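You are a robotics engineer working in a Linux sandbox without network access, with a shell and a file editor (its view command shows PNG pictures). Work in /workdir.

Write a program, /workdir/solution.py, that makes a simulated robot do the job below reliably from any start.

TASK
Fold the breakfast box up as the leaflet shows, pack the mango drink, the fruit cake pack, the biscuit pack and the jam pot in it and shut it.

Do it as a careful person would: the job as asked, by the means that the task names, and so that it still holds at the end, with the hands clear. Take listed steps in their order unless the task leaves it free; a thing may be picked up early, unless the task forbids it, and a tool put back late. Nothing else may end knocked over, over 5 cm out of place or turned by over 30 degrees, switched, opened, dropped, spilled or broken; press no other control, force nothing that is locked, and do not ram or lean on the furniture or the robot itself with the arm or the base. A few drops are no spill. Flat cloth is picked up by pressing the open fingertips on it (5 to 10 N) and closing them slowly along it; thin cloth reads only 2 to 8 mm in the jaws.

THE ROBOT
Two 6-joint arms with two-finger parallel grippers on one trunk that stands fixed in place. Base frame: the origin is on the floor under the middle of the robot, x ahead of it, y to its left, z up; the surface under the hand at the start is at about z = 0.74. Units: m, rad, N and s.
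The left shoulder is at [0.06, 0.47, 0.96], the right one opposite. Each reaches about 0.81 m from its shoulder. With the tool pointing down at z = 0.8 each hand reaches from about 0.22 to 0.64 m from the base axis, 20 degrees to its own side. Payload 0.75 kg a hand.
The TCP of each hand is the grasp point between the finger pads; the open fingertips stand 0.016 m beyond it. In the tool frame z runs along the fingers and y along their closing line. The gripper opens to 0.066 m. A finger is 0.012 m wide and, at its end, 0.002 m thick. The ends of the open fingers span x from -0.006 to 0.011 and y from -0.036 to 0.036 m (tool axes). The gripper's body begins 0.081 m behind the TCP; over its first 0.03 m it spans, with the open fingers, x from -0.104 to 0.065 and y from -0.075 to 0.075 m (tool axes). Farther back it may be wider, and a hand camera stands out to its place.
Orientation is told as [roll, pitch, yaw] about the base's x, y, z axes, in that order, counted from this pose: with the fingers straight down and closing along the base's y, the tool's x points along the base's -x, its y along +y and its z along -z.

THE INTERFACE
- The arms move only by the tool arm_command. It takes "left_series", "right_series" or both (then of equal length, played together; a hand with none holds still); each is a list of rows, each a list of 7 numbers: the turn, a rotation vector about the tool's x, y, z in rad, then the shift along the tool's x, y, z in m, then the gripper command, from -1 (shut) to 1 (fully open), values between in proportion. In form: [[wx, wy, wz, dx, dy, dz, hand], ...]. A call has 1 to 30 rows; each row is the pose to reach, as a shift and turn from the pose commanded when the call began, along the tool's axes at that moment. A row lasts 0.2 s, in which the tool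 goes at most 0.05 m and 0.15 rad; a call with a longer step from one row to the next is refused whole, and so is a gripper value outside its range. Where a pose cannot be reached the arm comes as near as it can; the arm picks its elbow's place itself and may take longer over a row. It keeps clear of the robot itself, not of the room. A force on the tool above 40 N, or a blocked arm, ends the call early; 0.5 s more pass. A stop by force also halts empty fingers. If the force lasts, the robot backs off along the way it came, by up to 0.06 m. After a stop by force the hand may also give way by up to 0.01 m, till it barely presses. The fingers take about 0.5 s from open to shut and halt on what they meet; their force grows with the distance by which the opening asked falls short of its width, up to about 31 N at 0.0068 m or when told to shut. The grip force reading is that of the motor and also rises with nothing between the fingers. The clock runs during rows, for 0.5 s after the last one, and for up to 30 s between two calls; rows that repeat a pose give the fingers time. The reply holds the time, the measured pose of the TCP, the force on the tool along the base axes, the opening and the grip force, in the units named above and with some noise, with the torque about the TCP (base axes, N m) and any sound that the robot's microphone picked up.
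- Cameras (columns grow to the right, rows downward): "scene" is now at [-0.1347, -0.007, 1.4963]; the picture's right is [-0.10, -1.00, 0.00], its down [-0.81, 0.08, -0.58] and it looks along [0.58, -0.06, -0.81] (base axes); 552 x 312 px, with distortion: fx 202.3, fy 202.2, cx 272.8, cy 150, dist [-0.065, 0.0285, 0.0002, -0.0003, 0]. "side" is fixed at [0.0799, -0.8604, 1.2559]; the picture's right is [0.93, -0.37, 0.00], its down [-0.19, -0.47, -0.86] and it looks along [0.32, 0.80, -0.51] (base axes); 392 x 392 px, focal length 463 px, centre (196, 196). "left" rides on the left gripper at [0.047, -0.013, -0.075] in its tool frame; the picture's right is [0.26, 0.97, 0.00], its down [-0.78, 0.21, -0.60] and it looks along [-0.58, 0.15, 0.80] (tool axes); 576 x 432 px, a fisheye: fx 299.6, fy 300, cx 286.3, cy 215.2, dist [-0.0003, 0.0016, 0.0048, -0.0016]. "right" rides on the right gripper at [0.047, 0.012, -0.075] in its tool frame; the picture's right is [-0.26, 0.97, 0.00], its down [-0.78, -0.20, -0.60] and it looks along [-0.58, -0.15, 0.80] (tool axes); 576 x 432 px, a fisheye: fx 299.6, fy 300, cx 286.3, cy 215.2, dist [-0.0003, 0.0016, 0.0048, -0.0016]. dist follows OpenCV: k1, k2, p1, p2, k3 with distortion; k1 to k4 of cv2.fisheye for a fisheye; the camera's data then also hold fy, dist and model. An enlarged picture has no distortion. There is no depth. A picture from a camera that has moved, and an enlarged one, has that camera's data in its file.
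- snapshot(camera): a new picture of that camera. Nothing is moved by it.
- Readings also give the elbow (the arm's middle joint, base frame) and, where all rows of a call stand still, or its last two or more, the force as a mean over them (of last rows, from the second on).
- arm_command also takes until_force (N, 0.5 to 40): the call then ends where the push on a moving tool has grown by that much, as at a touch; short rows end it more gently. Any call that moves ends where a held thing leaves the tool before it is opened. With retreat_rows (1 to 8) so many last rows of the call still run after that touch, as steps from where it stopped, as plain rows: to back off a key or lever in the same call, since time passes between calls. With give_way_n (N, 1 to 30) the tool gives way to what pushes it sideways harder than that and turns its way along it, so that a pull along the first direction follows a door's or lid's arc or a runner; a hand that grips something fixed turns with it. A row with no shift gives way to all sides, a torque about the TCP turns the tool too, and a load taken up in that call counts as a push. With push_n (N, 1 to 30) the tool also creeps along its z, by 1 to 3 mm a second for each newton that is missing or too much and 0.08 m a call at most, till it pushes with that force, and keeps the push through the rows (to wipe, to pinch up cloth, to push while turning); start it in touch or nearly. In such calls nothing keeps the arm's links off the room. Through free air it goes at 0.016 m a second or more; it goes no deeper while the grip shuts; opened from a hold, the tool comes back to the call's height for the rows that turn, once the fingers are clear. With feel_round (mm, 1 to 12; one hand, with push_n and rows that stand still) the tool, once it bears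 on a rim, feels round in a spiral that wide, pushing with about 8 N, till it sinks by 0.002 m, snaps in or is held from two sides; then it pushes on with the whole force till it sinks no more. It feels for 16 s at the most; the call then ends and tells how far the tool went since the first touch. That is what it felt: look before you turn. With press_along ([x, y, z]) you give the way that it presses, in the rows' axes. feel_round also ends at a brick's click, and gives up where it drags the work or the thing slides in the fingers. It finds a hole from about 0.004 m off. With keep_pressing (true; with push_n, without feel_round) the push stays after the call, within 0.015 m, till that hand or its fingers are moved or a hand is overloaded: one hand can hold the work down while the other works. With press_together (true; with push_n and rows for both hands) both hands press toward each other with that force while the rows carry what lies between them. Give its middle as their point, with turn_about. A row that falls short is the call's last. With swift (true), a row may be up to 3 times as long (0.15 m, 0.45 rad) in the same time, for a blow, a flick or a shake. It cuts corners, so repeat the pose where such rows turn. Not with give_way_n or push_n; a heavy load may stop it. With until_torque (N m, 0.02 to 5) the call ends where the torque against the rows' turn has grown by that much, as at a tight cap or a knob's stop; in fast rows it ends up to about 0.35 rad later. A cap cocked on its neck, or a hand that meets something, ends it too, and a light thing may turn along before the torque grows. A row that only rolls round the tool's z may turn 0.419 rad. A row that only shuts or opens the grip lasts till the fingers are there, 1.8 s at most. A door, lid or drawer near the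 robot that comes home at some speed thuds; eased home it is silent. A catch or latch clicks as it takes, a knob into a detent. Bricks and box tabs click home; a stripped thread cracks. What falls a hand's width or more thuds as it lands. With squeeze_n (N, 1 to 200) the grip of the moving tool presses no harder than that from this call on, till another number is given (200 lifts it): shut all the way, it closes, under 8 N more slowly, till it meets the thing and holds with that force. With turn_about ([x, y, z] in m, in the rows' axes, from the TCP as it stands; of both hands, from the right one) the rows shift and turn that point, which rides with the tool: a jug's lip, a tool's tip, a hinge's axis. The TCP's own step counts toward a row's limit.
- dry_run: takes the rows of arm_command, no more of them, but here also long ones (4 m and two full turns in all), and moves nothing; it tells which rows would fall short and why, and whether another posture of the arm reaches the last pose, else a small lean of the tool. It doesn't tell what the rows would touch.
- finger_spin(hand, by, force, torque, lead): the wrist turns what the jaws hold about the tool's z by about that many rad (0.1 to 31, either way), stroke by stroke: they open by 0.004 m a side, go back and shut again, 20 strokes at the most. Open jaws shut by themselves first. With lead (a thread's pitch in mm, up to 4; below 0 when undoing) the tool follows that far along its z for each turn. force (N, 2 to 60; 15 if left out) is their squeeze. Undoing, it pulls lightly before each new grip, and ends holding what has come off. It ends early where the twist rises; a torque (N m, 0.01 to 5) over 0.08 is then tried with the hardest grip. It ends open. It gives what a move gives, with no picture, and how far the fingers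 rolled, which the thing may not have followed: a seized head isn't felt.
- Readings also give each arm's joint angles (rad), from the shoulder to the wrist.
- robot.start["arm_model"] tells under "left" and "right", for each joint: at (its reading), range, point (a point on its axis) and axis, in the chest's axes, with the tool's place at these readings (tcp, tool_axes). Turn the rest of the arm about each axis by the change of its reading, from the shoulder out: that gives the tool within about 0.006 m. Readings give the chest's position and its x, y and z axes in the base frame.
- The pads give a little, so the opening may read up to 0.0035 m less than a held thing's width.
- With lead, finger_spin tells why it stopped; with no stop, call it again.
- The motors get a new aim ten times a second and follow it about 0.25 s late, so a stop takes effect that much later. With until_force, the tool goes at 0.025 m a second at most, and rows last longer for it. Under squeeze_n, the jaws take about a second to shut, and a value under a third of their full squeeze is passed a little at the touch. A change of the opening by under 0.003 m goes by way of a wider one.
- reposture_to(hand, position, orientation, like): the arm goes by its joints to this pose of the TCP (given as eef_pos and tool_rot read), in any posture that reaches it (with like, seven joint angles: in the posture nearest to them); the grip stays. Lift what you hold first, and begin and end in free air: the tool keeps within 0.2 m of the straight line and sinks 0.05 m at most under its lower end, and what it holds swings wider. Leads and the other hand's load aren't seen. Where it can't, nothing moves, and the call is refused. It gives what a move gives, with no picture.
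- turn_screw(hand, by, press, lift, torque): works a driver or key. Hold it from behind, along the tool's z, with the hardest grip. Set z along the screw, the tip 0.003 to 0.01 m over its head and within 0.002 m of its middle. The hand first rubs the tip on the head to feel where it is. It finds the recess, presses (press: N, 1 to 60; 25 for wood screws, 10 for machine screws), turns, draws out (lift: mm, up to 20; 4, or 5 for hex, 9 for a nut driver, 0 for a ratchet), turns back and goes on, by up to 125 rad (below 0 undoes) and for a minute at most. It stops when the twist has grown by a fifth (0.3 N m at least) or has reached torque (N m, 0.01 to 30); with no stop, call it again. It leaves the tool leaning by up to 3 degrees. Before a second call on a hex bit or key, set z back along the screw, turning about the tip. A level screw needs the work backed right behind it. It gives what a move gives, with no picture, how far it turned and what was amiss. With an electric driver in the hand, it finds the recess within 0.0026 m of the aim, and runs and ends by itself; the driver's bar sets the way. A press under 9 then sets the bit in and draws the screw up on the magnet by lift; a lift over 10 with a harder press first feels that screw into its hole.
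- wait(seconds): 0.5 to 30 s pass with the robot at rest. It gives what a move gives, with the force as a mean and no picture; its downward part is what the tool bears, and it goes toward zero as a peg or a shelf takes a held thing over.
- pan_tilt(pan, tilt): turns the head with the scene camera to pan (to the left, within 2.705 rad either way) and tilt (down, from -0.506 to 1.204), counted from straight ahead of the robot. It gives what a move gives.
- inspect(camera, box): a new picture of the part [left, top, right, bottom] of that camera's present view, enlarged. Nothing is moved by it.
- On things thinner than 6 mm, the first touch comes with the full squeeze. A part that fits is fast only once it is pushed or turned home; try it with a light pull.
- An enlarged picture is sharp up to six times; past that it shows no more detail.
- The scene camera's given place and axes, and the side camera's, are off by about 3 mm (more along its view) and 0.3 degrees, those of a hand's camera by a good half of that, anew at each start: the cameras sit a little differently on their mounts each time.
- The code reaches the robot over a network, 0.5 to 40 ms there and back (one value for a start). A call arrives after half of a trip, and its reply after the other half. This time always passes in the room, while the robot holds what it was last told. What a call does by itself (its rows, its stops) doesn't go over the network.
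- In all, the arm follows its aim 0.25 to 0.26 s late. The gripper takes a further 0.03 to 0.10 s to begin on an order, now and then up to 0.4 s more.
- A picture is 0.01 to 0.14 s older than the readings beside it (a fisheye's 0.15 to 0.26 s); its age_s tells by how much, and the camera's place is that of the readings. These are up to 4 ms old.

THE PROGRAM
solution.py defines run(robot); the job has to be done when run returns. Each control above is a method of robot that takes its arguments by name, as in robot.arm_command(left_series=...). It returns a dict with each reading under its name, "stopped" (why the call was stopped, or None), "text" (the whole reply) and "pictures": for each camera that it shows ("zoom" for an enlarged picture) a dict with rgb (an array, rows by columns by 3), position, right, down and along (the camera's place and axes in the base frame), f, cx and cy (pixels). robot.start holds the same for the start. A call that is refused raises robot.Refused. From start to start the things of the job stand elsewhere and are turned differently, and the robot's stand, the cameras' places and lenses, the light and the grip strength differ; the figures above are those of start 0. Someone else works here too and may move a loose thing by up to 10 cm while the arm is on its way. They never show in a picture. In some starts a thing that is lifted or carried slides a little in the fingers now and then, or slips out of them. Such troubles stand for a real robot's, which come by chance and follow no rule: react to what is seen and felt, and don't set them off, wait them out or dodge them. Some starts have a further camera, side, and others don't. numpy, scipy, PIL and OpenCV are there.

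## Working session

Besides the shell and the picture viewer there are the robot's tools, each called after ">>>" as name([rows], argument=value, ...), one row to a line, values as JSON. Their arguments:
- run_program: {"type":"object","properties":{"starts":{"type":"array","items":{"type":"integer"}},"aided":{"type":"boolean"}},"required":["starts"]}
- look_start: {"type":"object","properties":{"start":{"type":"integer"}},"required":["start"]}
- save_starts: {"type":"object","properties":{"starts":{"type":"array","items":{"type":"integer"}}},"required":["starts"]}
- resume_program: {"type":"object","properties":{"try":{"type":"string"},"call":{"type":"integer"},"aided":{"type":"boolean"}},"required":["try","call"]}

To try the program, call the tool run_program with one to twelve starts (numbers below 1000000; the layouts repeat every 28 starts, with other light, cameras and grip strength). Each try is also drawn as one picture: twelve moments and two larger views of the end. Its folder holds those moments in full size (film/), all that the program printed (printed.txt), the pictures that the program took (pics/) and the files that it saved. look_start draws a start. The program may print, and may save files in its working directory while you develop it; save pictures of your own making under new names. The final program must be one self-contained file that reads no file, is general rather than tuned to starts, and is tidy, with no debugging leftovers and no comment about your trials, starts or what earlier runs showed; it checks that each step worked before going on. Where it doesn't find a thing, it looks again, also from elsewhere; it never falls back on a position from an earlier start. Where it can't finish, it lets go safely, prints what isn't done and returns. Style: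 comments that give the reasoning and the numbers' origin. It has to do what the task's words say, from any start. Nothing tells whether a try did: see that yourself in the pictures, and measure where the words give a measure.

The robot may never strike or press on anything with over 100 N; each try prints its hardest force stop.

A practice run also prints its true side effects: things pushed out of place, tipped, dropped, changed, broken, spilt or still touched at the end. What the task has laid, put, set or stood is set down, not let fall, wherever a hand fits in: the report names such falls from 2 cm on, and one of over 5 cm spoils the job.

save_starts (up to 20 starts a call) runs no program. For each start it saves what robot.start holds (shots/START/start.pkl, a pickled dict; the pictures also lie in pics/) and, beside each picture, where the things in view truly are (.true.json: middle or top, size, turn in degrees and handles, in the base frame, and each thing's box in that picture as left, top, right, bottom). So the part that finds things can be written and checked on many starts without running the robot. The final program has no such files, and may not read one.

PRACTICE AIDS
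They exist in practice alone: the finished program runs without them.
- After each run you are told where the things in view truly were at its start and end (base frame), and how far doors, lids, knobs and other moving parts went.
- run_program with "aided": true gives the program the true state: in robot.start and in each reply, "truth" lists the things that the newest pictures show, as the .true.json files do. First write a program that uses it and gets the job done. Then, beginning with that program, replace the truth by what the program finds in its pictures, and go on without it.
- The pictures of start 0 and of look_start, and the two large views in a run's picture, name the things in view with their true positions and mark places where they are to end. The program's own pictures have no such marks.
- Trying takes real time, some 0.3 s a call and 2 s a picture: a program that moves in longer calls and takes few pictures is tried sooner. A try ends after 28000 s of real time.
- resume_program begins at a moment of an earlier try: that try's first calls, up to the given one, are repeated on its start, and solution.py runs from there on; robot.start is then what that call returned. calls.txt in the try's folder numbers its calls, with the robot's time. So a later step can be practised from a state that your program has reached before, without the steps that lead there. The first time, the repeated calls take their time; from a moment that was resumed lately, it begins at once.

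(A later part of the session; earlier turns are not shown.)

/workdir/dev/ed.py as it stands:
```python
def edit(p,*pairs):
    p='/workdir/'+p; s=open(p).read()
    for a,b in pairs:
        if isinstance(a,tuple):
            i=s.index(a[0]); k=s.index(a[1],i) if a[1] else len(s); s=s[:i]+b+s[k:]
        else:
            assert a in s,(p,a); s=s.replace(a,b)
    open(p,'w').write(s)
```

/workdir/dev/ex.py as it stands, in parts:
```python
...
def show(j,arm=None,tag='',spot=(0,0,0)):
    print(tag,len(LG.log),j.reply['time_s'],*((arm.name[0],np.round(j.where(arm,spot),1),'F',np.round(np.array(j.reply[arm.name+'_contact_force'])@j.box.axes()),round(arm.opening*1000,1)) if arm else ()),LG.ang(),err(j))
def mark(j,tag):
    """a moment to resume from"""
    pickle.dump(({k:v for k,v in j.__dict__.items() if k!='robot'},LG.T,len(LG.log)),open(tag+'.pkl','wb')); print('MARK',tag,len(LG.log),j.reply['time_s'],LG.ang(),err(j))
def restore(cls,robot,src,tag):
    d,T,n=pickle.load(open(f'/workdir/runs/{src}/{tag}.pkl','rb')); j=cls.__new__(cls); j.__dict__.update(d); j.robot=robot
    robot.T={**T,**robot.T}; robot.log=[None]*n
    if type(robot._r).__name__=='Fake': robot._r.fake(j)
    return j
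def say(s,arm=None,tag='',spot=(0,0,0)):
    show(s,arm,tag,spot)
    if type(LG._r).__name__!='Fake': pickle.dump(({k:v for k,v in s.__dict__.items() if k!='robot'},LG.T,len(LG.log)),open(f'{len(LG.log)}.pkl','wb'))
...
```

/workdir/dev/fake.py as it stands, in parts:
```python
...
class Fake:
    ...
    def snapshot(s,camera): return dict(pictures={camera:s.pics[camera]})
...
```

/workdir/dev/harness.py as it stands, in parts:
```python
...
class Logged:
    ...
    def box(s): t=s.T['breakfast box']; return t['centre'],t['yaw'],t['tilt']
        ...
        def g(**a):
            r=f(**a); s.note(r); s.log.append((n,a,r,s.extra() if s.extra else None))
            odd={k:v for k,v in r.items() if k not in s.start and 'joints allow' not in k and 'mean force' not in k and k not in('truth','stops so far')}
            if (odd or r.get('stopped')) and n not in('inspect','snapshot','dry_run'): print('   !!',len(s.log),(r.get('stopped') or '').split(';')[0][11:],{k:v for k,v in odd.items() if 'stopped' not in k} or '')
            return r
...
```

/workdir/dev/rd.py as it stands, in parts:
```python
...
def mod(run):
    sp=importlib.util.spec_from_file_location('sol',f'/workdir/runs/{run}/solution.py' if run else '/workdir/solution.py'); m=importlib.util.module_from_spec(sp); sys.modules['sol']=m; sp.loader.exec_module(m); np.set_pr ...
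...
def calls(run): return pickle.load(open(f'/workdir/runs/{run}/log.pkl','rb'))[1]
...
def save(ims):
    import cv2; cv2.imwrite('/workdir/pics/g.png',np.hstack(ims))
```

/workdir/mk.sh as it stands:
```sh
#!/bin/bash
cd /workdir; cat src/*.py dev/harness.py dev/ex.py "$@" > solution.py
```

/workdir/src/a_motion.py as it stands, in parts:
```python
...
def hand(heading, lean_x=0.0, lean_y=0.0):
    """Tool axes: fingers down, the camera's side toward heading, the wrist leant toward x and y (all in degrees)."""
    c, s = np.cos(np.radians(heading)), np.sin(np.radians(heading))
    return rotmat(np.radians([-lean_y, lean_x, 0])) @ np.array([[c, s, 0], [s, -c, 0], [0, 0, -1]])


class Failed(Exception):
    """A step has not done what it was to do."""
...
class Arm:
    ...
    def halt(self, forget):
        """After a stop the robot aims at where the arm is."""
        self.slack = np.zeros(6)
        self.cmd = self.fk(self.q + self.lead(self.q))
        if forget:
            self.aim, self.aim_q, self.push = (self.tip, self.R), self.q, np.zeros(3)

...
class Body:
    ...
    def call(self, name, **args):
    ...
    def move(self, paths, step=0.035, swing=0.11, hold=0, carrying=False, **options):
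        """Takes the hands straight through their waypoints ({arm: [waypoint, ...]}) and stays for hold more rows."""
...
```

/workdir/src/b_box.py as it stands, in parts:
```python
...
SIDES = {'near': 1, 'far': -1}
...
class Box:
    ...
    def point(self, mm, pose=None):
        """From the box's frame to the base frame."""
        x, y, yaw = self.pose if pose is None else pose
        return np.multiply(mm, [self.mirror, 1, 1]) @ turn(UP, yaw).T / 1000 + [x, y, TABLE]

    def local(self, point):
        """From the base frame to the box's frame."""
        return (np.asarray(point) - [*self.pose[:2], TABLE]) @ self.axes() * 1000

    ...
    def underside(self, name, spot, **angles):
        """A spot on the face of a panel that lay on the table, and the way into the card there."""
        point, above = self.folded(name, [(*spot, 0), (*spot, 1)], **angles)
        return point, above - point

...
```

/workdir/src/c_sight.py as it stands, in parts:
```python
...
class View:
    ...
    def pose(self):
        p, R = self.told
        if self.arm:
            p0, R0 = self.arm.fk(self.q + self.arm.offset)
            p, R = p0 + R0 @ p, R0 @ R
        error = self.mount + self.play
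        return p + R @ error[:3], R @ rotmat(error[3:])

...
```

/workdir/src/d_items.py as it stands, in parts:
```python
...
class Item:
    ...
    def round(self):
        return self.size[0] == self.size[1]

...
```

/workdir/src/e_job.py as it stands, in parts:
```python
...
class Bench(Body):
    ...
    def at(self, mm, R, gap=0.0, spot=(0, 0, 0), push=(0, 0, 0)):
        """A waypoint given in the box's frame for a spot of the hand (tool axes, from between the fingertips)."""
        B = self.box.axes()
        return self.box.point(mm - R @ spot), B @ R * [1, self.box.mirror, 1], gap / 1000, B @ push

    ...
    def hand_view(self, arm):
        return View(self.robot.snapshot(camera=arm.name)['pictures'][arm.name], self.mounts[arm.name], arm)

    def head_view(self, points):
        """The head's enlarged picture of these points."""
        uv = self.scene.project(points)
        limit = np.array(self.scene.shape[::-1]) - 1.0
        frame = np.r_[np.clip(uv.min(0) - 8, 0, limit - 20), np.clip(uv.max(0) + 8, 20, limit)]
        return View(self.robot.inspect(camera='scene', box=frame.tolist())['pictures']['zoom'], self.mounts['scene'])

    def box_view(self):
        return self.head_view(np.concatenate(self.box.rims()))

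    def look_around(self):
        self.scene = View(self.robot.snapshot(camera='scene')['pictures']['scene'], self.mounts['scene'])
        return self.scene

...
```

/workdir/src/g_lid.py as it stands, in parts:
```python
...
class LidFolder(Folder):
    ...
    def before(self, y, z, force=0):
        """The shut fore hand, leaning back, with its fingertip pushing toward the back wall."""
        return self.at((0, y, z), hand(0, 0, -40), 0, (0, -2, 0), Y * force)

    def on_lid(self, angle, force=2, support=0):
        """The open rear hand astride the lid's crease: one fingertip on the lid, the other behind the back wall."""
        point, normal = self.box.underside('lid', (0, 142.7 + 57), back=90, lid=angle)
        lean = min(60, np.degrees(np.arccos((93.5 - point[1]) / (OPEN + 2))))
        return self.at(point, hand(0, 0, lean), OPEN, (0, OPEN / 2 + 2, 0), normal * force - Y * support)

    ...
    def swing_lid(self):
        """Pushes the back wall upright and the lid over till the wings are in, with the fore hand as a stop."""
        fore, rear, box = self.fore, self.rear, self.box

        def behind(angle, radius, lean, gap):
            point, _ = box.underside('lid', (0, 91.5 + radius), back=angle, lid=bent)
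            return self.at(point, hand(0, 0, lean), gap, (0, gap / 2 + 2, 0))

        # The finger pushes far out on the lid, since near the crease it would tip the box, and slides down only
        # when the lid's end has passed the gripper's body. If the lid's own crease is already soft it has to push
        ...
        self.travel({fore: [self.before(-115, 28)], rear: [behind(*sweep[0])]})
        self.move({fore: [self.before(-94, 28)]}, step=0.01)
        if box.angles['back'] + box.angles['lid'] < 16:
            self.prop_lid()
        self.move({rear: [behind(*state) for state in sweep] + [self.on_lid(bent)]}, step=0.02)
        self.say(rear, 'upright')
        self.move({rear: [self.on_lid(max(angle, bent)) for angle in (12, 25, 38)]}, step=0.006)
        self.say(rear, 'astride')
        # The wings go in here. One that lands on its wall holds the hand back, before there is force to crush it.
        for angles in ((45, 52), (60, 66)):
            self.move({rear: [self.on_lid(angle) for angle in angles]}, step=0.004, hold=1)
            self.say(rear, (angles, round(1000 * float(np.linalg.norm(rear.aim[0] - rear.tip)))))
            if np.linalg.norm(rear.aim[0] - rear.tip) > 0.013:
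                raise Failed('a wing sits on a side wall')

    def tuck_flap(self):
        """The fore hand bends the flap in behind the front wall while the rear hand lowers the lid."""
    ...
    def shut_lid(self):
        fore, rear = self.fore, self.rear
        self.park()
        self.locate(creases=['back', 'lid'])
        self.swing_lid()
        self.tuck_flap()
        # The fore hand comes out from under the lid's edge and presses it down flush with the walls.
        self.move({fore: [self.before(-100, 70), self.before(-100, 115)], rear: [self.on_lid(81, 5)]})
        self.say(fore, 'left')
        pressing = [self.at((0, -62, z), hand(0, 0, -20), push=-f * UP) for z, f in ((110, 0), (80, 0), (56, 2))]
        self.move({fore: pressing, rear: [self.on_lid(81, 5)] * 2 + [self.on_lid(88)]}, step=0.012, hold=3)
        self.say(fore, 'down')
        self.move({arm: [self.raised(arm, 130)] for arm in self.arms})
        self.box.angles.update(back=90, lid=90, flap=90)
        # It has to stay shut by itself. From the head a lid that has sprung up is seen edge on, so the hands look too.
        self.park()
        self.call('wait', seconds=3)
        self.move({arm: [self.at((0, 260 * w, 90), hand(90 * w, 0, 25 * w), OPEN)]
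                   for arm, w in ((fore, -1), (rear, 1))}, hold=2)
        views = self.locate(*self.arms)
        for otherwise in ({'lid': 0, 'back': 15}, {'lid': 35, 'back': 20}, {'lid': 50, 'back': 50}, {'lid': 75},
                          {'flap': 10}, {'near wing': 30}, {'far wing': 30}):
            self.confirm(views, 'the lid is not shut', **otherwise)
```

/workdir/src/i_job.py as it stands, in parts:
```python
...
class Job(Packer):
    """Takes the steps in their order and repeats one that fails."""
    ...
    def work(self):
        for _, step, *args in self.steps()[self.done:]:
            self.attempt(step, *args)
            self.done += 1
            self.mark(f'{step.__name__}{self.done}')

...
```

```bash
cd /workdir && cat > dev/e20.py <<'E'
def experiment(robot):
    j=restore(Job,robot,'069_start119','count_in24')
    j.call('wait',seconds=0.5)
    j.box.pose[:]=0.3936,0.0186,np.radians(-178.3)
    j.box.angles.update(back=90,lid=55)
    j.look_around(); j.box_view(); j.hand_view(j.fore); j.hand_view(j.rear)
    try: robot.snapshot(camera='side')
    except Exception as e: print(e)
    j.head_view(j.box.point([(-110,40,0),(-70,110,110),(-110,110,0),(-70,40,110)]))
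    j.head_view(j.box.point([(110,40,0),(70,110,110),(110,110,0),(70,40,110)]))
    show(j,j.rear,'rear'); show(j,j.fore,'fore'); print(LG.box())
    print(j.box.local(j.on_lid(66)[0]))
    mark(j,'stuck')
E
./mk.sh dev/e20.py; grep -n -A14 count_in24 runs/069_start119/dev.txt | cut -c1-260
```

```text
203:MARK count_in24 358 632.5 front=89.5 top=92.9 inner=86.3 back=22.3 lid=-1.5 flap=59.6 sideR=89.5? sideL=90.5? earBR=82.4? earBL=90.8? earFR=89.6 earFL=89.6 wingR=90.4 wingL=88.3 err[ 4.9  2.1 -0. ]
204-   located (212, 0.025, {'back': 18, 'lid': 4})
205-upright 364 645.5 r [  1.3 111.2  77.6] F [6. 6. 3.] 66.0 front=89.4 top=92.6 inner=86.6 back=86.4 lid=5.7 flap=59.6? sideR=89.5? sideL=90.5? earBR=89.4 earBL=90.8 earFR=89.6 earFL=89.6 wingR=90.4? wingL=88.3 err[5.  1.4 0.1]
206-astride 365 647.8 r [ 1.  77.3 67.8] F [5. 5. 6.] 66.0 front=89.5 top=92.6 inner=86.6 back=90.5 lid=33.7 flap=59.6? sideR=89.5? sideL=90.5? earBR=90.1 earBL=90.8 earFR=89.6 earFL=89.6 wingR=90.4? wingL=88.3 err[ 4.3 -1.9  0.3]
207-((45, 52), 4) 366 649.0 r [ 1.4 73.8 60.6] F [ 1.  3. -2.] 66.0 front=89.5 top=92.6 inner=86.6 back=90.5 lid=49.1 flap=59.6? sideR=89.5? sideL=90.5? earBR=90.1 earBL=90.8 earFR=89.6 earFL=89.6 wingR=90.4? wingL=88.3 err[ 4.3 -1.9  0.3]
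208-((60, 66), 3) 367 650.3 r [ 1.  69.7 53.4] F [4. 5. 4.] 66.0 front=89.5 top=92.6 inner=86.6 back=90.5 lid=65.6 flap=59.1 sideR=89.5? sideL=90.5? earBR=90.1 earBL=90.8 earFR=89.6 earFL=89.6 wingR=90.4? wingL=88.3? err[ 4.3 -1.9  0.3]
209-   located (172, 0.014, {'lid': 68})
210-   doubt ({'back': 10, 'lid': 0}, 0, 30674)
211-   slope 68.1
212-flap in 371 655.9 l [  1.9 -74.2  86.9] F [ 4. -8.  1.] 0.0 front=89.5 top=92.6 inner=86.6 back=90.5 lid=69.4 flap=104.0 sideR=89.5? sideL=90.5? earBR=90.0 earBL=90.8 earFR=89.6 earFL=89.6 wingR=90.4? wingL=88.6? err[ 4.6  2.6 -0. ]
213-entered 372 657.9 l [  2.  -79.3  55.7] F [-1. -1.  2.] 0.0 front=89.4 top=92.4 inner=86.8 back=87.3 lid=90.2 flap=89.0 sideR=89.5? sideL=90.5? earBR=89.4 earBL=89.5 earFR=89.6 earFL=89.6 wingR=90.4? wingL=88.6? err[ 4.6  2.6 -0. ]
214-   located (139, 0.011, {'lid': 89})
215-   doubt ({'back': 10, 'lid': 0}, 6, 31253)
216-   slope 88.6
217-left 374 659.4 l [   2.1 -102.8  110.6] F [ 2. -1. -4.] 0.0 front=89.4 top=92.4 inner=86.8 back=87.3 lid=90.6 flap=88.7 sideR=89.5? sideL=90.5? earBR=89.4 earBL=89.5 earFR=89.6 earFL=89.6? wingR=90.4? wingL=88.2 err[ 4.9  0.8 -0. ]
```

>>> resume_program(try="068_start119", call=364, aided=true)

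```text
start 119: the program ran to its end; ended at 643 s after 8 calls; force stops 0; side effects: hk box front is still touched; hk box lid is still touched; picture: runs/070_start119/film.png
truly, at the start (base frame, m): breakfast box middle [0.462, 0.07, 0.741], turned -175.0 degrees; mango drink middle [0.319, 0.318, 0.756], turned 78.0 degrees; breakfast box inside top [0.462, 0.068, 0.743], turned -175.0 degrees; fruit cake pack middle [0.329, 0.442, 0.756], turned -48.0 degrees; biscuit pack middle [0.327, -0.371, 0.753], turned -134.0 degrees; jam pot middle [0.445, -0.479, 0.757], turned 174.0 degrees; breakfast box right front ear middle [0.329, 0.175, 0.741], turned to -0.0 degrees (shut 90.0, open 0.0); breakfast box wall top middle [0.448, 0.215, 0.741], turned to -0.0 degrees (shut 90.0, open 0.0); breakfast box inner wall middle [0.446, 0.244, 0.741], turned to -0.0 degrees (shut 90.0, open 0.0); breakfast box front wall middle [0.451, 0.187, 0.741], turned to -0.0 degrees (shut 90.0, open 0.0); breakfast box right side middle [0.341, 0.058, 0.741], turned to 0.0 degrees (shut 90.0, open 0.0); breakfast box left front ear middle [0.572, 0.198, 0.741], turned to -0.0 degrees (shut 90.0, open 0.0); breakfast box right back ear middle [0.352, -0.058, 0.741], turned to 0.0 degrees (shut 90.0, open 0.0); breakfast box left side middle [0.584, 0.081, 0.741], turned to 0.0 degrees (shut 90.0, open 0.0); breakfast box right lid wing middle [0.373, -0.172, 0.741], turned to 0.0 degrees (shut 90.0, open 0.0); breakfast box back wall middle [0.473, -0.047, 0.741], turned to -0.0 degrees (shut 90.0, open 0.0)
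truly, at the end (base frame, m): breakfast box middle [0.398, 0.028, 0.741], turned -176.0 degrees; mango drink middle [0.434, 0.057, 0.759], turned 93.0 degrees; breakfast box inside top [0.398, 0.026, 0.743], turned -176.0 degrees; fruit cake pack middle [0.355, 0.053, 0.759], turned -87.0 degrees; biscuit pack middle [0.36, -0.025, 0.756], turned 3.0 degrees; jam pot middle [0.442, -0.024, 0.76], turned -131.0 degrees; breakfast box front wall middle [0.393, 0.119, 0.767], turned to 90.5 degrees (shut 90.0, open 0.0); breakfast box inner wall middle [0.393, 0.112, 0.767], turned to 85.8 degrees (shut 90.0, open 0.0); breakfast box wall top middle [0.393, 0.116, 0.792], turned to 93.3 degrees (shut 90.0, open 0.0); breakfast box back wall middle [0.404, -0.063, 0.767], turned to 91.0 degrees (shut 90.0, open 0.0); breakfast box lid middle [0.4, -0.006, 0.858], turned to 39.9 degrees (shut 90.0, open 0.0); breakfast box left back ear middle [0.471, -0.051, 0.767], turned to 100.2 degrees (shut 90.0, open 0.0); breakfast box right back ear middle [0.334, -0.058, 0.767], turned to 103.0 degrees (shut 90.0, open 0.0); breakfast box right lid wing middle [0.307, 0.006, 0.847], turned to 90.1 degrees (shut 90.0, open 0.0); breakfast box left lid wing middle [0.493, 0.017, 0.848], turned to 84.8 degrees (shut 90.0, open 0.0); breakfast box left side middle [0.494, 0.034, 0.767], turned to 90.6 degrees (shut 90.0, open 0.0)
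truly, parts that move: breakfast box right front ear turns from 90 (shut) to 0 (open) degrees: -0 at the start, -0.1 to 152.3 on the way, 90.8 at the end; breakfast box wall top turns from 90 (shut) to 0 (open) degrees: -0 at the start, -0.9 to 98.3 on the way, 93.3 at the end; breakfast box inner wall turns from 90 (shut) to 0 (open) degrees: -0 at the start, -1.4 to 111.1 on the way, 85.8 at the end; breakfast box front wall turns from 90 (shut) to 0 (open) degrees: -0 at the start, -0.1 to 90.5 on the way, 90.5 at the end; breakfast box right side turns from 90 (shut) to 0 (open) degrees: 0 at the start, 0 to 133.5 on the way, 89.7 at the end; breakfast box left front ear turns from 90 (shut) to 0 (open) degrees: -0 at the start, -0.4 to 146.7 on the way, 90.2 at the end; breakfast box right back ear turns from 90 (shut) to 0 (open) degrees: 0 at the start, -0.3 to 158.2 on the way, 103 at the end; breakfast box left side turns from 90 (shut) to 0 (open) degrees: 0 at the start, 0 to 134.4 on the way, 90.6 at the end
```

```bash
cd /workdir && cat runs/070_start119/dev.txt; ls runs/070_start119/pics | grep png; python3 - <<'E'
import cv2,numpy as np,glob
ims=[]
for f in sorted(glob.glob('runs/070_start119/pics/*.png'))[-6:]:
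    im=cv2.imread(f); s=min(640/im.shape[1],480/im.shape[0]); im=cv2.resize(im,None,fx=s,fy=s,interpolation=cv2.INTER_CUBIC)
    im=np.clip(im*1.5,0,255).astype(np.uint8)
    c=np.zeros((480,640,3),np.uint8); c[:im.shape[0],:im.shape[1]]=im; cv2.putText(c,f[-14:],(5,20),0,0.7,(0,0,255),2); ims.append(c)
cv2.imwrite('pics/g.png',np.vstack([np.hstack(ims[i:i+3]) for i in (0,3)]))
E
```

```text
rear 366 642.9 r [-10.8  74.9  69.1] F [ 9. 22. 23.] 65.8 front=90.5 top=93.3 inner=85.8 back=91.0 lid=39.9 flap=59.6? sideR=89.5? sideL=90.6 earBR=103.0 earBL=100.2 earFR=90.8? earFL=90.2? wingR=90.1 wingL=84.8 err[-4.3 -9.6 -2. ]
fore 366 642.9 l [  -5.9 -103.2   22.2] F [  0. -11.   5.] 0.0 front=90.5 top=93.3 inner=85.8 back=91.0 lid=39.9 flap=59.6? sideR=89.5? sideL=90.6 earBR=103.0 earBL=100.2 earFR=90.8? earFL=90.2? wingR=90.1 wingL=84.8 err[-4.3 -9.6 -2. ]
([0.398, 0.028, 0.741], -176.0, 0)
[ 0.     67.5552 55.6255]
MARK stuck 366 642.9 front=90.5 top=93.3 inner=85.8 back=91.0 lid=39.9 flap=59.6? sideR=89.5? sideL=90.6 earBR=103.0 earBL=100.2 earFR=90.8? earFL=90.2? wingR=90.1 wingL=84.8 err[-4.3 -9.6 -2. ]
414_scene.png
415_zoom.png
416_left.png
417_right.png
418_side.png
419_zoom.png
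420_zoom.png
```

View /workdir/pics/g.png

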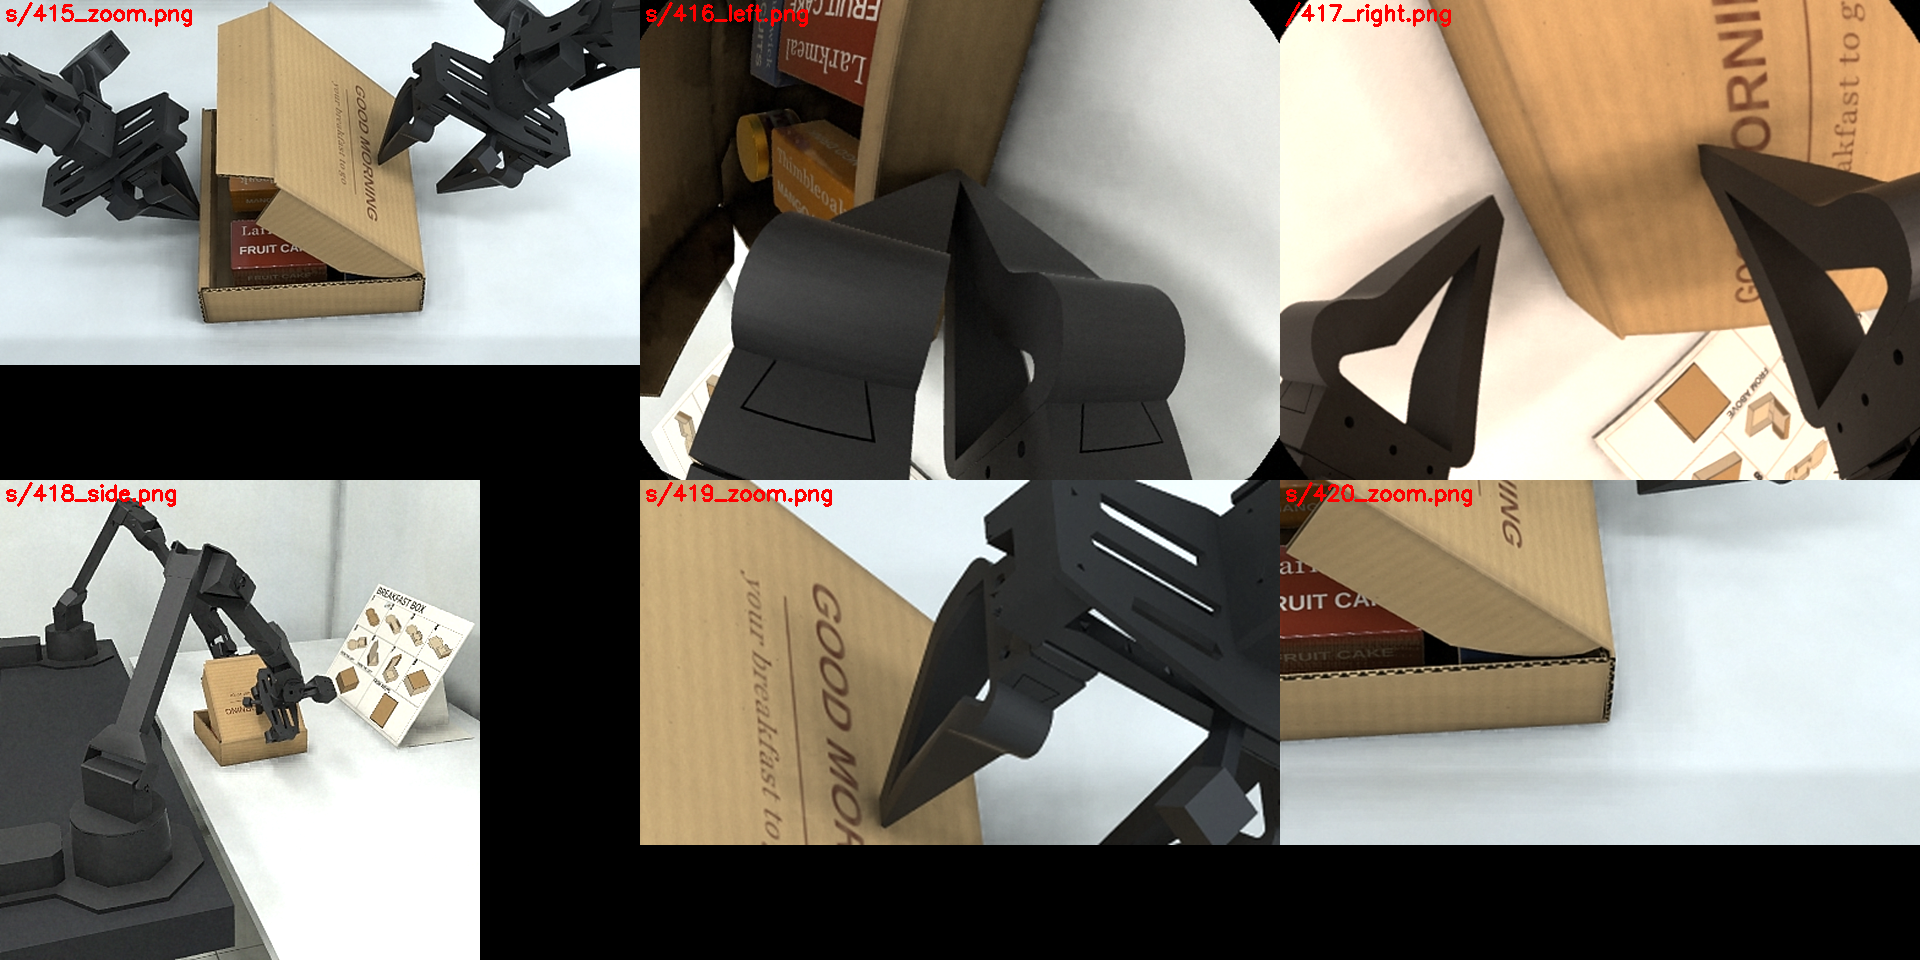

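```bash
cd /workdir && cat > dev/e20.py <<'E'
def experiment(robot):
    j=restore(Job,robot,'069_start119','count_in24')
    j.call('wait',seconds=0.5)
    for a in j.arms: a.halt(True); a.gap=0.066
    j.astray=True
    j.box.pose[:]=0.3936,0.0186,np.radians(-178.3)
    j.look_around(); j.box_view(); show(j,j.rear,'before')
    try: j.shut_lid()
    except Failed as e: print(e)
    mark(j,'end')
E
./mk.sh dev/e20.py
grep -h "MARK fold_wing16\|MARK count_in" runs/06[4-9]_*/dev.txt | sed -E 's/.*MARK ([a-z_]+).*back=([0-9.]+).*wingR=([0-9.]+).*wingL=([0-9.]+).*/\1 \2 \3 \4/' | paste - - | column -c 200
```

```text
bash: column: command not found
```

>>> resume_program(try="068_start119", call=355, aided=true)

```text
start 119: the program ran to its end; ended at 644 s after 14 calls; force stops 0; side effects: hk box front is still touched; hk box lid is still touched; picture: runs/071_start119/film.png
truly, at the start (base frame, m): breakfast box middle [0.462, 0.07, 0.741], turned -175.0 degrees; mango drink middle [0.319, 0.318, 0.756], turned 78.0 degrees; breakfast box inside top [0.462, 0.068, 0.743], turned -175.0 degrees; fruit cake pack middle [0.329, 0.442, 0.756], turned -48.0 degrees; biscuit pack middle [0.327, -0.371, 0.753], turned -134.0 degrees; jam pot middle [0.445, -0.479, 0.757], turned 174.0 degrees; breakfast box right front ear middle [0.329, 0.175, 0.741], turned to -0.0 degrees (shut 90.0, open 0.0); breakfast box wall top middle [0.448, 0.215, 0.741], turned to -0.0 degrees (shut 90.0, open 0.0); breakfast box inner wall middle [0.446, 0.244, 0.741], turned to -0.0 degrees (shut 90.0, open 0.0); breakfast box front wall middle [0.451, 0.187, 0.741], turned to -0.0 degrees (shut 90.0, open 0.0); breakfast box right side middle [0.341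, 0.058, 0.741], turned to 0.0 degrees (shut 90.0, open 0.0); breakfast box left front ear middle [0.572, 0.198, 0.741], turned to -0.0 degrees (shut 90.0, open 0.0); breakfast box right back ear middle [0.352, -0.058, 0.741], turned to 0.0 degrees (shut 90.0, open 0.0); breakfast box left side middle [0.584, 0.081, 0.741], turned to 0.0 degrees (shut 90.0, open 0.0); breakfast box right lid wing middle [0.373, -0.172, 0.741], turned to 0.0 degrees (shut 90.0, open 0.0); breakfast box back wall middle [0.473, -0.047, 0.741], turned to -0.0 degrees (shut 90.0, open 0.0)
truly, at the end (base frame, m): breakfast box middle [0.398, 0.028, 0.741], turned -177.0 degrees; mango drink middle [0.434, 0.058, 0.759], turned 93.0 degrees; breakfast box inside top [0.398, 0.027, 0.743], turned -177.0 degrees; fruit cake pack middle [0.355, 0.054, 0.759], turned -87.0 degrees; biscuit pack middle [0.36, -0.024, 0.756], turned 3.0 degrees; jam pot middle [0.442, -0.027, 0.76], turned -131.0 degrees; breakfast box front wall middle [0.393, 0.12, 0.767], turned to 90.5 degrees (shut 90.0, open 0.0); breakfast box inner wall middle [0.393, 0.112, 0.767], turned to 86.1 degrees (shut 90.0, open 0.0); breakfast box wall top middle [0.393, 0.116, 0.792], turned to 93.1 degrees (shut 90.0, open 0.0); breakfast box back wall middle [0.404, -0.063, 0.767], turned to 90.9 degrees (shut 90.0, open 0.0); breakfast box left front ear middle [0.46, 0.12, 0.767], turned to 90.1 degrees (shut 90.0, open 0.0); breakfast box right front ear middle [0.326, 0.112, 0.767], turned to 90.8 degrees (shut 90.0, open 0.0); breakfast box lid middle [0.4, -0.006, 0.858], turned to 39.9 degrees (shut 90.0, open 0.0); breakfast box left back ear middle [0.471, -0.052, 0.767], turned to 97.1 degrees (shut 90.0,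 open 0.0); breakfast box right back ear middle [0.335, -0.059, 0.767], turned to 100.2 degrees (shut 90.0, open 0.0); breakfast box right lid wing middle [0.307, 0.006, 0.848], turned to 90.1 degrees (shut 90.0, open 0.0)
truly, parts that move: breakfast box right front ear turns from 90 (shut) to 0 (open) degrees: -0 at the start, -0.1 to 152.3 on the way, 90.8 at the end; breakfast box wall top turns from 90 (shut) to 0 (open) degrees: -0 at the start, -0.9 to 98.3 on the way, 93.1 at the end; breakfast box inner wall turns from 90 (shut) to 0 (open) degrees: -0 at the start, -1.4 to 111.1 on the way, 86.1 at the end; breakfast box front wall turns from 90 (shut) to 0 (open) degrees: -0 at the start, -0.1 to 90.5 on the way, 90.5 at the end; breakfast box right side turns from 90 (shut) to 0 (open) degrees: 0 at the start, 0 to 133.5 on the way, 89.7 at the end; breakfast box left front ear turns from 90 (shut) to 0 (open) degrees: -0 at the start, -0.4 to 146.7 on the way, 90.1 at the end; breakfast box right back ear turns from 90 (shut) to 0 (open) degrees: 0 at the start, -0.3 to 158.2 on the way, 100.2 at the end; breakfast box left side turns from 90 (shut) to 0 (open) degrees: 0 at the start, 0 to 134.4 on the way, 91 at the end
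```

```bash
cd /workdir && cat runs/071_start119/dev.txt | sed -E 's/front=[^ ]+ top=[^ ]+ inner=[^ ]+//; s/earF[RL]=[^ ]+//g'; for d in runs/06[2-9]_*; do [ -f $d/dev.txt ] && echo -n "$(basename $d) $(grep -h "MARK fold_wing16\|MARK count_in" $d/dev.txt | sed -E 's/.*back=([0-9.]+).*wingR=([0-9.]+).*wingL=([0-9.]+).*/\1 \2 \3/' | tr '\n' '|')   "; done | sed 's/_start/:/g' | fold -w 190
```

```text
before 361 626.1 r [ 50.3 469.5 192.4] F [-1.  0. -1.] 66.0  back=22.6 lid=-1.7 flap=59.5 sideR=89.5? sideL=90.5? earBR=82.4? earBL=90.8?   wingR=90.1 wingL=87.6 err[4.9 1.9 0.1]
   located (216, 0.026, {'back': 19, 'lid': 3})
upright 369 639.5 r [  2.  111.8  77.9] F [4. 4. 4.] 66.0  back=86.4 lid=5.8 flap=59.5? sideR=89.7? sideL=91.0? earBR=89.4 earBL=89.5   wingR=90.1? wingL=87.6 err[4.9 1.6 0.1]
astride 370 641.8 r [ 1.6 77.5 68.3] F [5. 5. 6.] 66.0  back=90.5 lid=32.7 flap=59.5? sideR=89.7? sideL=91.0? earBR=90.1 earBL=90.0   wingR=90.1? wingL=87.6 err[ 4.6 -2.4  0.5]
((45, 52), 7) 371 643.0 r [-2.6 77.3 64.9] F [4. 9. 3.] 66.0  back=90.6 lid=39.9 flap=59.5? sideR=89.7? sideL=91.0? earBR=91.5 earBL=91.6   wingR=90.1? wingL=87.4 err[ 1.9 -4.7 -0.4]
((60, 66), 19) 372 644.3 r [-10.6  75.7  68.5] F [10. 23. 24.] 66.0  back=90.9 lid=39.9 flap=59.5? sideR=89.7? sideL=91.0? earBR=100.2 earBL=97.1   wingR=90.1 wingL=87.4? err[-4.7 -9.4 -1.6]
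a wing sits on a side wall
MARK end 372 644.3  back=90.9 lid=39.9 flap=59.5? sideR=89.7? sideL=91.0? earBR=100.2 earBL=97.1   wingR=90.1 wingL=87.4? err[-4.7 -9.4 -1.6]
062:36    063:29 52 153.0 89.5|   063:36 54 89.8 87.7|   063:41 51 90.0 89.1|   063:43 52 89.5 88.8|   063:49 51 89.3 89.5|   063:50 51 89.5 89.1|   063:54 52 90.1 88.6|   063:55 52 89.0 89.
3|   064:56 54 90.1 88.6|   064:57 52 90.5 89.2|   064:58 52 89.0 153.7|   064:59 53 90.1 89.0|   064:61 54 154.4 88.3|   064:62 53 88.1 90.3|   064:65 51 89.5 89.7|   064:71 51 90.0 89.2|  
 065:56 52 152.5 88.6|6.7 89.2 88.5|   065:57 54 90.2 88.7|8.8 90.0 88.6|   065:58 52 89.3 152.9|2.8 89.2 89.4|   065:61 55 154.8 88.3|2.2 90.4 88.2|   065:65 52 89.6 88.3|   065:71 51 90.0 
89.7|19.6 89.9 89.7|   066:60 54 153.8 87.6|24.0 89.9 87.5|   066:63 54 90.2 88.5|22.6 90.1 88.4|   066:64 55 89.3 87.8|23.7 89.2 87.7|   066:66    066:67    066:69 52 89.8 89.1|20.6 89.7 89
.0|   066:70 51 154.5 89.1|23.4 90.3 89.0|   066:73    067:72 53 154.9 89.4|23.6 90.5 89.3|   067:73 54 90.2 88.4|23.1 90.1 88.3|   067:74 51 154.3 89.0|24.2 90.2 88.9|   067:75 53 153.4 88.
3|24.0 89.7 88.2|   067:76 52 89.9 89.4|24.4 89.9 89.3|   067:77 52 90.1 88.6|24.3 90.0 88.5|   067:78 52 153.7 89.4|23.6 89.9 89.3|   067:79 54 89.8 88.5|24.0 89.7 88.5|   067:80 53 90.0 89
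.2|23.3 90.0 89.1|   067:81 53 89.9 88.7|24.4 89.8 88.7|   067:82 55 89.8 87.9|23.3 89.7 87.8|   067:83 51 89.9 89.2|23.6 89.8 89.1|   069:112 53 154.6 88.6|22.5 90.4 88.5|   069:113 54 90.5
 88.6|23.4 90.4 88.6|   069:119 54 90.5 88.4|22.3 90.4 88.3|   
```

```bash
cd /workdir; python3 - <<'E'
import sys; sys.path.insert(0,'dev')
from rd import *
for run in ('069_start119','067_start82','067_start76','066_start60','067_start72'):
    S=mod(run); L=calls(run)
    a=pickle.load(open(f'runs/{run}/raise_lid14.pkl','rb'))[2]; b=pickle.load(open(f'runs/{run}/fold_flap17.pkl','rb'))[2]
    for w in ('right','left'):
        out=[]
        for k in range(a,b):
            t=[t['now'] for t in L[k][2].get('truth') or [] if t['name']==f'breakfast box {w} lid wing']
            out.append(t[0] if t else '-')
        print(run,w,*out)
E
cat dev/fake.py; sed -n 1,200p src/h_pack.py | grep -n -A22 "def slot"; grep -n -A16 "def breakfast" src/d_items.py
```

```text
069_start119 right - - 0.3 0.0 0.2 0.2 133.0 154.7 154.8 90.5 90.5 - - - - - - - - - - - - - 90.5 90.5 - - 90.5 90.5 - -
069_start119 left - - - - - - - - - - - - - 0.1 0.0 -0.3 -0.3 134.0 150.7 150.8 88.4 88.4 88.4 88.4 - - 88.4 88.4 88.4 88.4 88.4 88.4
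067_start82 right - - 0.2 0.0 0.1 0.0 133.3 153.3 153.3 89.8 89.8 - - - - - - - - - - - - - 89.8 89.8 - - 89.7 89.7 - -
067_start82 left - - - - - - - - - - - - - 0.4 0.4 0.3 0.2 133.9 149.7 149.8 87.9 87.9 87.9 87.9 - - 87.8 87.8 87.8 87.8 87.8 87.8
067_start76 right - - 0.1 0.0 0.1 0.2 132.5 153.8 153.9 89.9 89.9 - - - - - - - - - - - - - - - - - 89.9 89.9 - -
067_start76 left - - - - - - - - - - - - - 0.2 0.2 0.1 0.1 125.7 152.8 152.9 89.4 89.4 89.4 89.4 89.4 89.4 89.4 89.4 89.4 89.4 89.4 89.4
066_start60 right - - 0.2 0.0 0.1 0.0 133.6 153.7 153.8 - - - - - - - - - - - - - - - - 89.9 - - 89.9 89.9 - -
066_start60 left - - - - - - - - - - - - - 0.1 0.0 -0.1 -0.1 132.7 149.2 149.3 87.6 87.6 87.6 87.6 87.6 - 87.5 87.5 87.5 87.5 87.5 87.5
067_start72 right - - 0.1 0.0 0.2 -0.1 133.3 154.8 154.9 - - - - - - - - - - - - - - - - - - - 90.5 90.5 - -
067_start72 left - - - - - - - - - - - - - 0.2 0.1 -0.1 -0.2 133.2 152.4 152.5 89.4 89.4 89.4 89.4 89.4 89.4 89.4 89.4 89.4 89.3 89.3 89.3
"""fake.py start [run call]: runs solution.py against a robot that simply goes where it is told (reach / step checks only)."""
import sys,os,pickle,json,glob,numpy as np
sys.path[:0]=['/workdir','/workdir/dev']
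import solution as S
from scipy.spatial.transform import Rotation as Rot
n=int(sys.argv[1])
from clear import check,report
class Fake:
    class Refused(Exception): pass
    def __init__(s):
        st=pickle.load(open(f'/workdir/shots/{n%28}/start.pkl','rb')); s.pics=st['pictures']
        T={}
        for f in glob.glob(f'/workdir/shots/{n%28}/pics/*.true.json'):
            t=json.load(open(f))
            for x in (t if isinstance(t,list) else t['things']): T[x['name']]=x
        st['truth']=list(T.values()); s.cmd={a:S.Arm(a,st).cmd for a in('left','right')}
        if len(sys.argv)>3:
            _,log=pickle.load(open(f'/workdir/runs/{sys.argv[2]}/log.pkl','rb')); e=log[int(sys.argv[3])-1]; st=dict(e[2]); s.cmd={a:x['cmd'] for a,x in zip(('left','right'),e[3])}
        s.start=st; s.r=dict(st); s.r['pictures']={}; s.n=0
    def fake(s,j):
        s.cmd={a.name:a.cmd for a in j.arms}; s.r=dict(j.reply)
    def put(s,a,p,R):
        s.cmd[a]=(p,R); s.r[a+'_eef_pos']=list(p); s.r[a+'_tool_rot']=list(Rot.from_matrix(R@S.DOWN).as_euler('xyz'))
    def arm_command(s,**k):
        P={a:[(*s.cmd[a],s.r[a+'_finger_gap'])] for a in s.cmd}
        for a in('left','right'):
            rows=k.get(a+'_series')
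            if rows is None: continue
            assert len(rows)<=30; last=np.zeros(7); p,R=s.cmd[a]
            for r in map(np.array,rows):
                if np.linalg.norm(r[3:6]-last[3:6])>.05 or np.linalg.norm(S.rotvec(S.rotmat(last[:3]).T@S.rotmat(r[:3])))>.15: raise s.Refused(f'step {last} {r}')
                last=r
            P[a]=[(p+R@r[3:6],R@S.rotmat(r[:3]),(r[6]+1)*.033) for r in map(np.array,rows)]
            s.put(a,p+R@r[3:6],R@S.rotmat(r[:3])); s.sq=k.get('squeeze_n',getattr(s,'sq',200)); s.r[a+'_finger_gap']=max((r[6]+1)*.033,{14:.044,5:.044,4.5:.049,200:0}[s.sq]); T=len(rows)*.2+.5
        check(P)
        s.r['time_s']=round(s.r['time_s']+T,1); s.r['heard']='click'; return dict(s.r)
    def reposture_to(s,hand,position,orientation,like=None):
        s.put(hand,np.array(position),Rot.from_euler('xyz',orientation).as_matrix()@S.DOWN); return dict(s.r)
    def snapshot(s,camera): return dict(pictures={camera:s.pics[camera]})
    def inspect(s,camera,box): return dict(pictures={'zoom':s.pics[camera]})
    def wait(s,**k): return dict(s.r)
    pan_tilt=wait
sb=S.search_box
def search(box,*a):
    L=sys._getframe(1).f_locals
    if 'stroke' in L: box.pose[:]+=.8*L['stroke']; return .9
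    return sb(box,*a) if sys._getframe(1).f_code.co_name=='find_blank' else (.9,1)
S.search_box=search
S.STIFF=S.STIFF*1e9; S.Arm.lead=lambda s,q:0*q
S.fit=lambda *a:(999,.1)
def spot(j,item):
    if item.pose is None: t=S.LG.T.get(item.name,dict(centre=[.6,.29],yaw=0)); item.pose=np.array([*t['centre'][:2],np.radians(t['yaw'])])
    return True
S.View.bare=lambda *a:0; S.View.doubt=lambda *a:np.zeros(2); S.Folder.expect_card=lambda *a:None; S.Packer.spot=spot; S.Packer.recognise=lambda *a:True
f=Fake(); d=f'/tmp/fake_start{n}'; os.makedirs(d,exist_ok=True); os.chdir(d); S.run(f)
t=open('dev.txt').read().splitlines()
bad=[l for l in t if 'cannot' in l or 'Error' in l or 'Refused' in l or l.startswith('  File')]
print(n,'sim time',f.r['time_s'],'lines',len(t),*[b[-200:] for b in bad],sep=' | ')
report(float(os.environ.get('CL',12)))
99:def breakfast():
100-    """The food with its measured sizes, in the order of packing; cake and biscuits get less than the 7 N that dent."""
101-    return [Item('jam pot', pot_shapes(43, 35, 8), gold, 14),
102-            Item('biscuit pack', pack_shapes(75, 45, 26), blue, 5),
103-            Item('mango drink', pack_shapes(84, 46, 33), orange, 14),
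104-            Item('fruit cake pack', pack_shapes(80, 50, 32), wine, 4.5)]
```

```bash
cd /workdir
python3 - <<'E'
import sys; sys.path.insert(0,'dev')
from ed import edit
edit('src/g_lid.py',
('''        """Pushes the back wall upright and the lid over till the wings are in, with the fore hand as a stop."""''',
 '''        """Pushes the back wall upright and the lid over till the wings near the walls; the fore hand is the stop."""'''),
('''        # The wings go in here. One that lands on its wall holds the hand back, before there is force to crush it.
        for angles in ((45, 52), (60, 66)):
            self.move({rear: [self.on_lid(angle) for angle in angles]}, step=0.004, hold=1)
            self.say(rear, (angles, round(1000 * float(np.linalg.norm(rear.aim[0] - rear.tip)))))
            if np.linalg.norm(rear.aim[0] - rear.tip) > 0.013:
                raise Failed('a wing sits on a side wall')
''','''
    def lid_goes_down(self):
        """Lowers the lid to 66 degrees. A wing that lands on its wall holds the hand back long before it is crushed."""
        arm = self.rear
        for angle in (52, 59, 66):
            self.move({arm: [self.on_lid(angle)]}, step=0.004, hold=1)
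            self.say(arm, (angle, round(1000 * float(np.linalg.norm(arm.aim[0] - arm.tip)))))
            # Unhindered, the hand trails by 3 to 6 mm.
            if np.linalg.norm(arm.aim[0] - arm.tip) > 0.011:
                return False
        return True

    def guide_wing(self, side):
        """The fore hand holds a wing in from the side while the lid passes 40 degrees, where it meets its wall."""
        fore, rear, s, name = self.fore, self.rear, SIDES[side], side + ' wing'
        R = hand(0, 20 * s, -55)

        def beside(lid, wing, away=0):
            point, _ = self.box.underside(name, (122 * s, 270), **{'back': 90, 'lid': lid, name: wing})
            return self.at(point + away * s * X, R, 0, (-8 * s, 0, 0))

        corner = self.at((125 * s, -150, 80), R)
        self.move({rear: [self.on_lid(34)]}, step=0.01)
        self.move({fore: [self.before(-150, 60), corner, beside(34, 90, 25)]})
        self.say(fore, 'beside')
        self.move({fore: [beside(34, 108)]}, step=0.008, hold=1)
        self.say(fore, 'held in')
        self.move({fore: [beside(52, 108)], rear: [self.on_lid(52)]}, step=0.008, hold=1)
        self.say(fore, 'guided')
        self.move({fore: [beside(52, 90, 25), corner, self.before(-150, 60)]})

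    def tuck_wings(self):
        """The wings have less than a millimetre to spare, so one that does not go in by itself is guided."""
        for side in ('far', 'near', None):
            if self.lid_goes_down():
                return
            if side:
                self.guide_wing(side)
        raise Failed('a wing sits on a side wall')
'''),
('''        self.swing_lid()
        self.tuck_flap()''','''        self.swing_lid()
        self.tuck_wings()
        self.tuck_flap()'''))
E
grep -h "^((" runs/06[4-9]_*/dev.txt | awk '{print $1,$2,$3}' | sort | uniq -c
cat > dev/e21.py <<'E'
class T(Job):
    n=0
    def lid_goes_down(s):
        Job.lid_goes_down(s); s.n+=1; return s.n>2
def experiment(robot):
    j=T(robot); j.work()
E
./mk.sh dev/e21.py; for l in 7 2 0; do CL=6 python3 dev/fake.py $l; done; grep -n -B1 -A14 "def slot" src/h_pack.py; grep -n -A22 "def shift_box" src/h_pack.py; grep -n -A5 "^PLACES" src/f_fold.py
```

```text
      1 ((45, 52), 3)
      6 ((45, 52), 4)
     11 ((45, 52), 5)
      7 ((45, 52), 6)
      1 ((45, 52), 7)
      2 ((45, 52), 8)
      1 ((45, 52), 9)
      7 ((60, 66), 3)
     10 ((60, 66), 4)
      9 ((60, 66), 5)
      1 ((60, 66), 7)
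      2 ((60, 66), 8)
7 | sim time | 619.4 | lines | 452 | Trying again: the right hand cannot reach [ 0.521 -0.023  0.879]. | Trying again: the right hand cannot reach [ 0.526 -0.033  0.867].
    send:284<play:249<roll_front:1168 hands -5 rrail/lcam
    send:284<play:249<roll_front:1170 hands -2 rrail/lcam
2 | sim time | 623.6 | lines | 454 | Trying again: the right hand cannot reach [ 0.521 -0.023  0.879]. | Trying again: the right hand cannot reach [ 0.526 -0.033  0.867].
    send:284<play:249<bring:1672 leaflet -1 rbracket
    send:284<play:249<roll_front:1168 hands -5 rrail/lcam
    send:284<play:249<roll_front:1170 hands -2 rrail/lcam
0 | sim time | 631.0 | lines | 456 | Trying again: the right hand cannot reach [ 0.521 -0.023  0.879]. | Trying again: the right hand cannot reach [ 0.526 -0.033  0.867].
    send:284<play:249<roll_front:1168 hands -5 rrail/lcam
    send:284<play:249<roll_front:1170 hands -2 rrail/lcam
218-
219:    def slot(self, item):
220-        """The item's place in the box, in two rows with room for the fingers, the wings and the flap.
221-
222-        The jam and the biscuits go toward the right arm, so their y depends on which way round the box lies.
223-        """
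224-        x, yaw, ys = {'jam pot': (-42, 90, (57, -44)), 'biscuit pack': (38, 0, (49, -41)),
225-                      'mango drink': (-42, 90, (-17, 32)), 'fruit cake pack': (38, 90, (-22, 33))}[item.name]
226-        return np.array([*self.box.point((x, ys[self.fore is self.right], 0))[:2], self.box.pose[2] + np.radians(yaw)])
227-
228-    def take_stock(self):
229-        """Finds all the food and the box afresh."""
230-        self.park()
231-        self.survey(self.items)
232-        self.locate(creases=['back'] if self.box.angles['back'] else [])
233-
234:    def shift_box(self, aside=0.0):
235-        self.grip_wall()
236-        self.carry(*np.add(PLACES['packing'], (0, aside, 0)))
237-        self.press_home()
238-        self.take_stock()
239-
240-    def lay_bys(self, item):
241-        """The two best free places beside the work, on the item's own side."""
242-        side = np.sign(item.pose[1])
243-        ys = np.arange(0.37 if side == self.box.mirror else 0.43, 0.53, 0.03)
244-
245-        def merit(pose):
246-            room = min(np.linalg.norm(self.obstacles(item)[:, :2] - pose[:2], axis=1).min(), 0.085)
247-            return room - 0.05 * np.linalg.norm(pose[:2] - item.pose[:2])
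248-
249-        poses = [np.array([x, side * y, 0]) for x in np.arange(0.4, 0.53, 0.04) for y in ys]
250-        return sorted(poses, key=merit, reverse=True)[:2]
251-
252-    def stow(self, item):
253-        """Puts the item in its slot."""
254-        self.locate(creases=['back'])
255-        if (abs(self.place(*PLACES['packing']) - self.box.pose) > [0.035, 0.05, 0.25]).any():
256-            self.shift_box()
7:PLACES = {'far': (0.374, 0.062, 10), 'near': (0.445, 0.04, 0), 'packing': (0.395, 0.02, 0)}
8-
9-
10-class Folder(Bench):
11-    """Folds the tray. A crease springs back to about 0.6 of the largest angle that it has been bent to."""
12-
```

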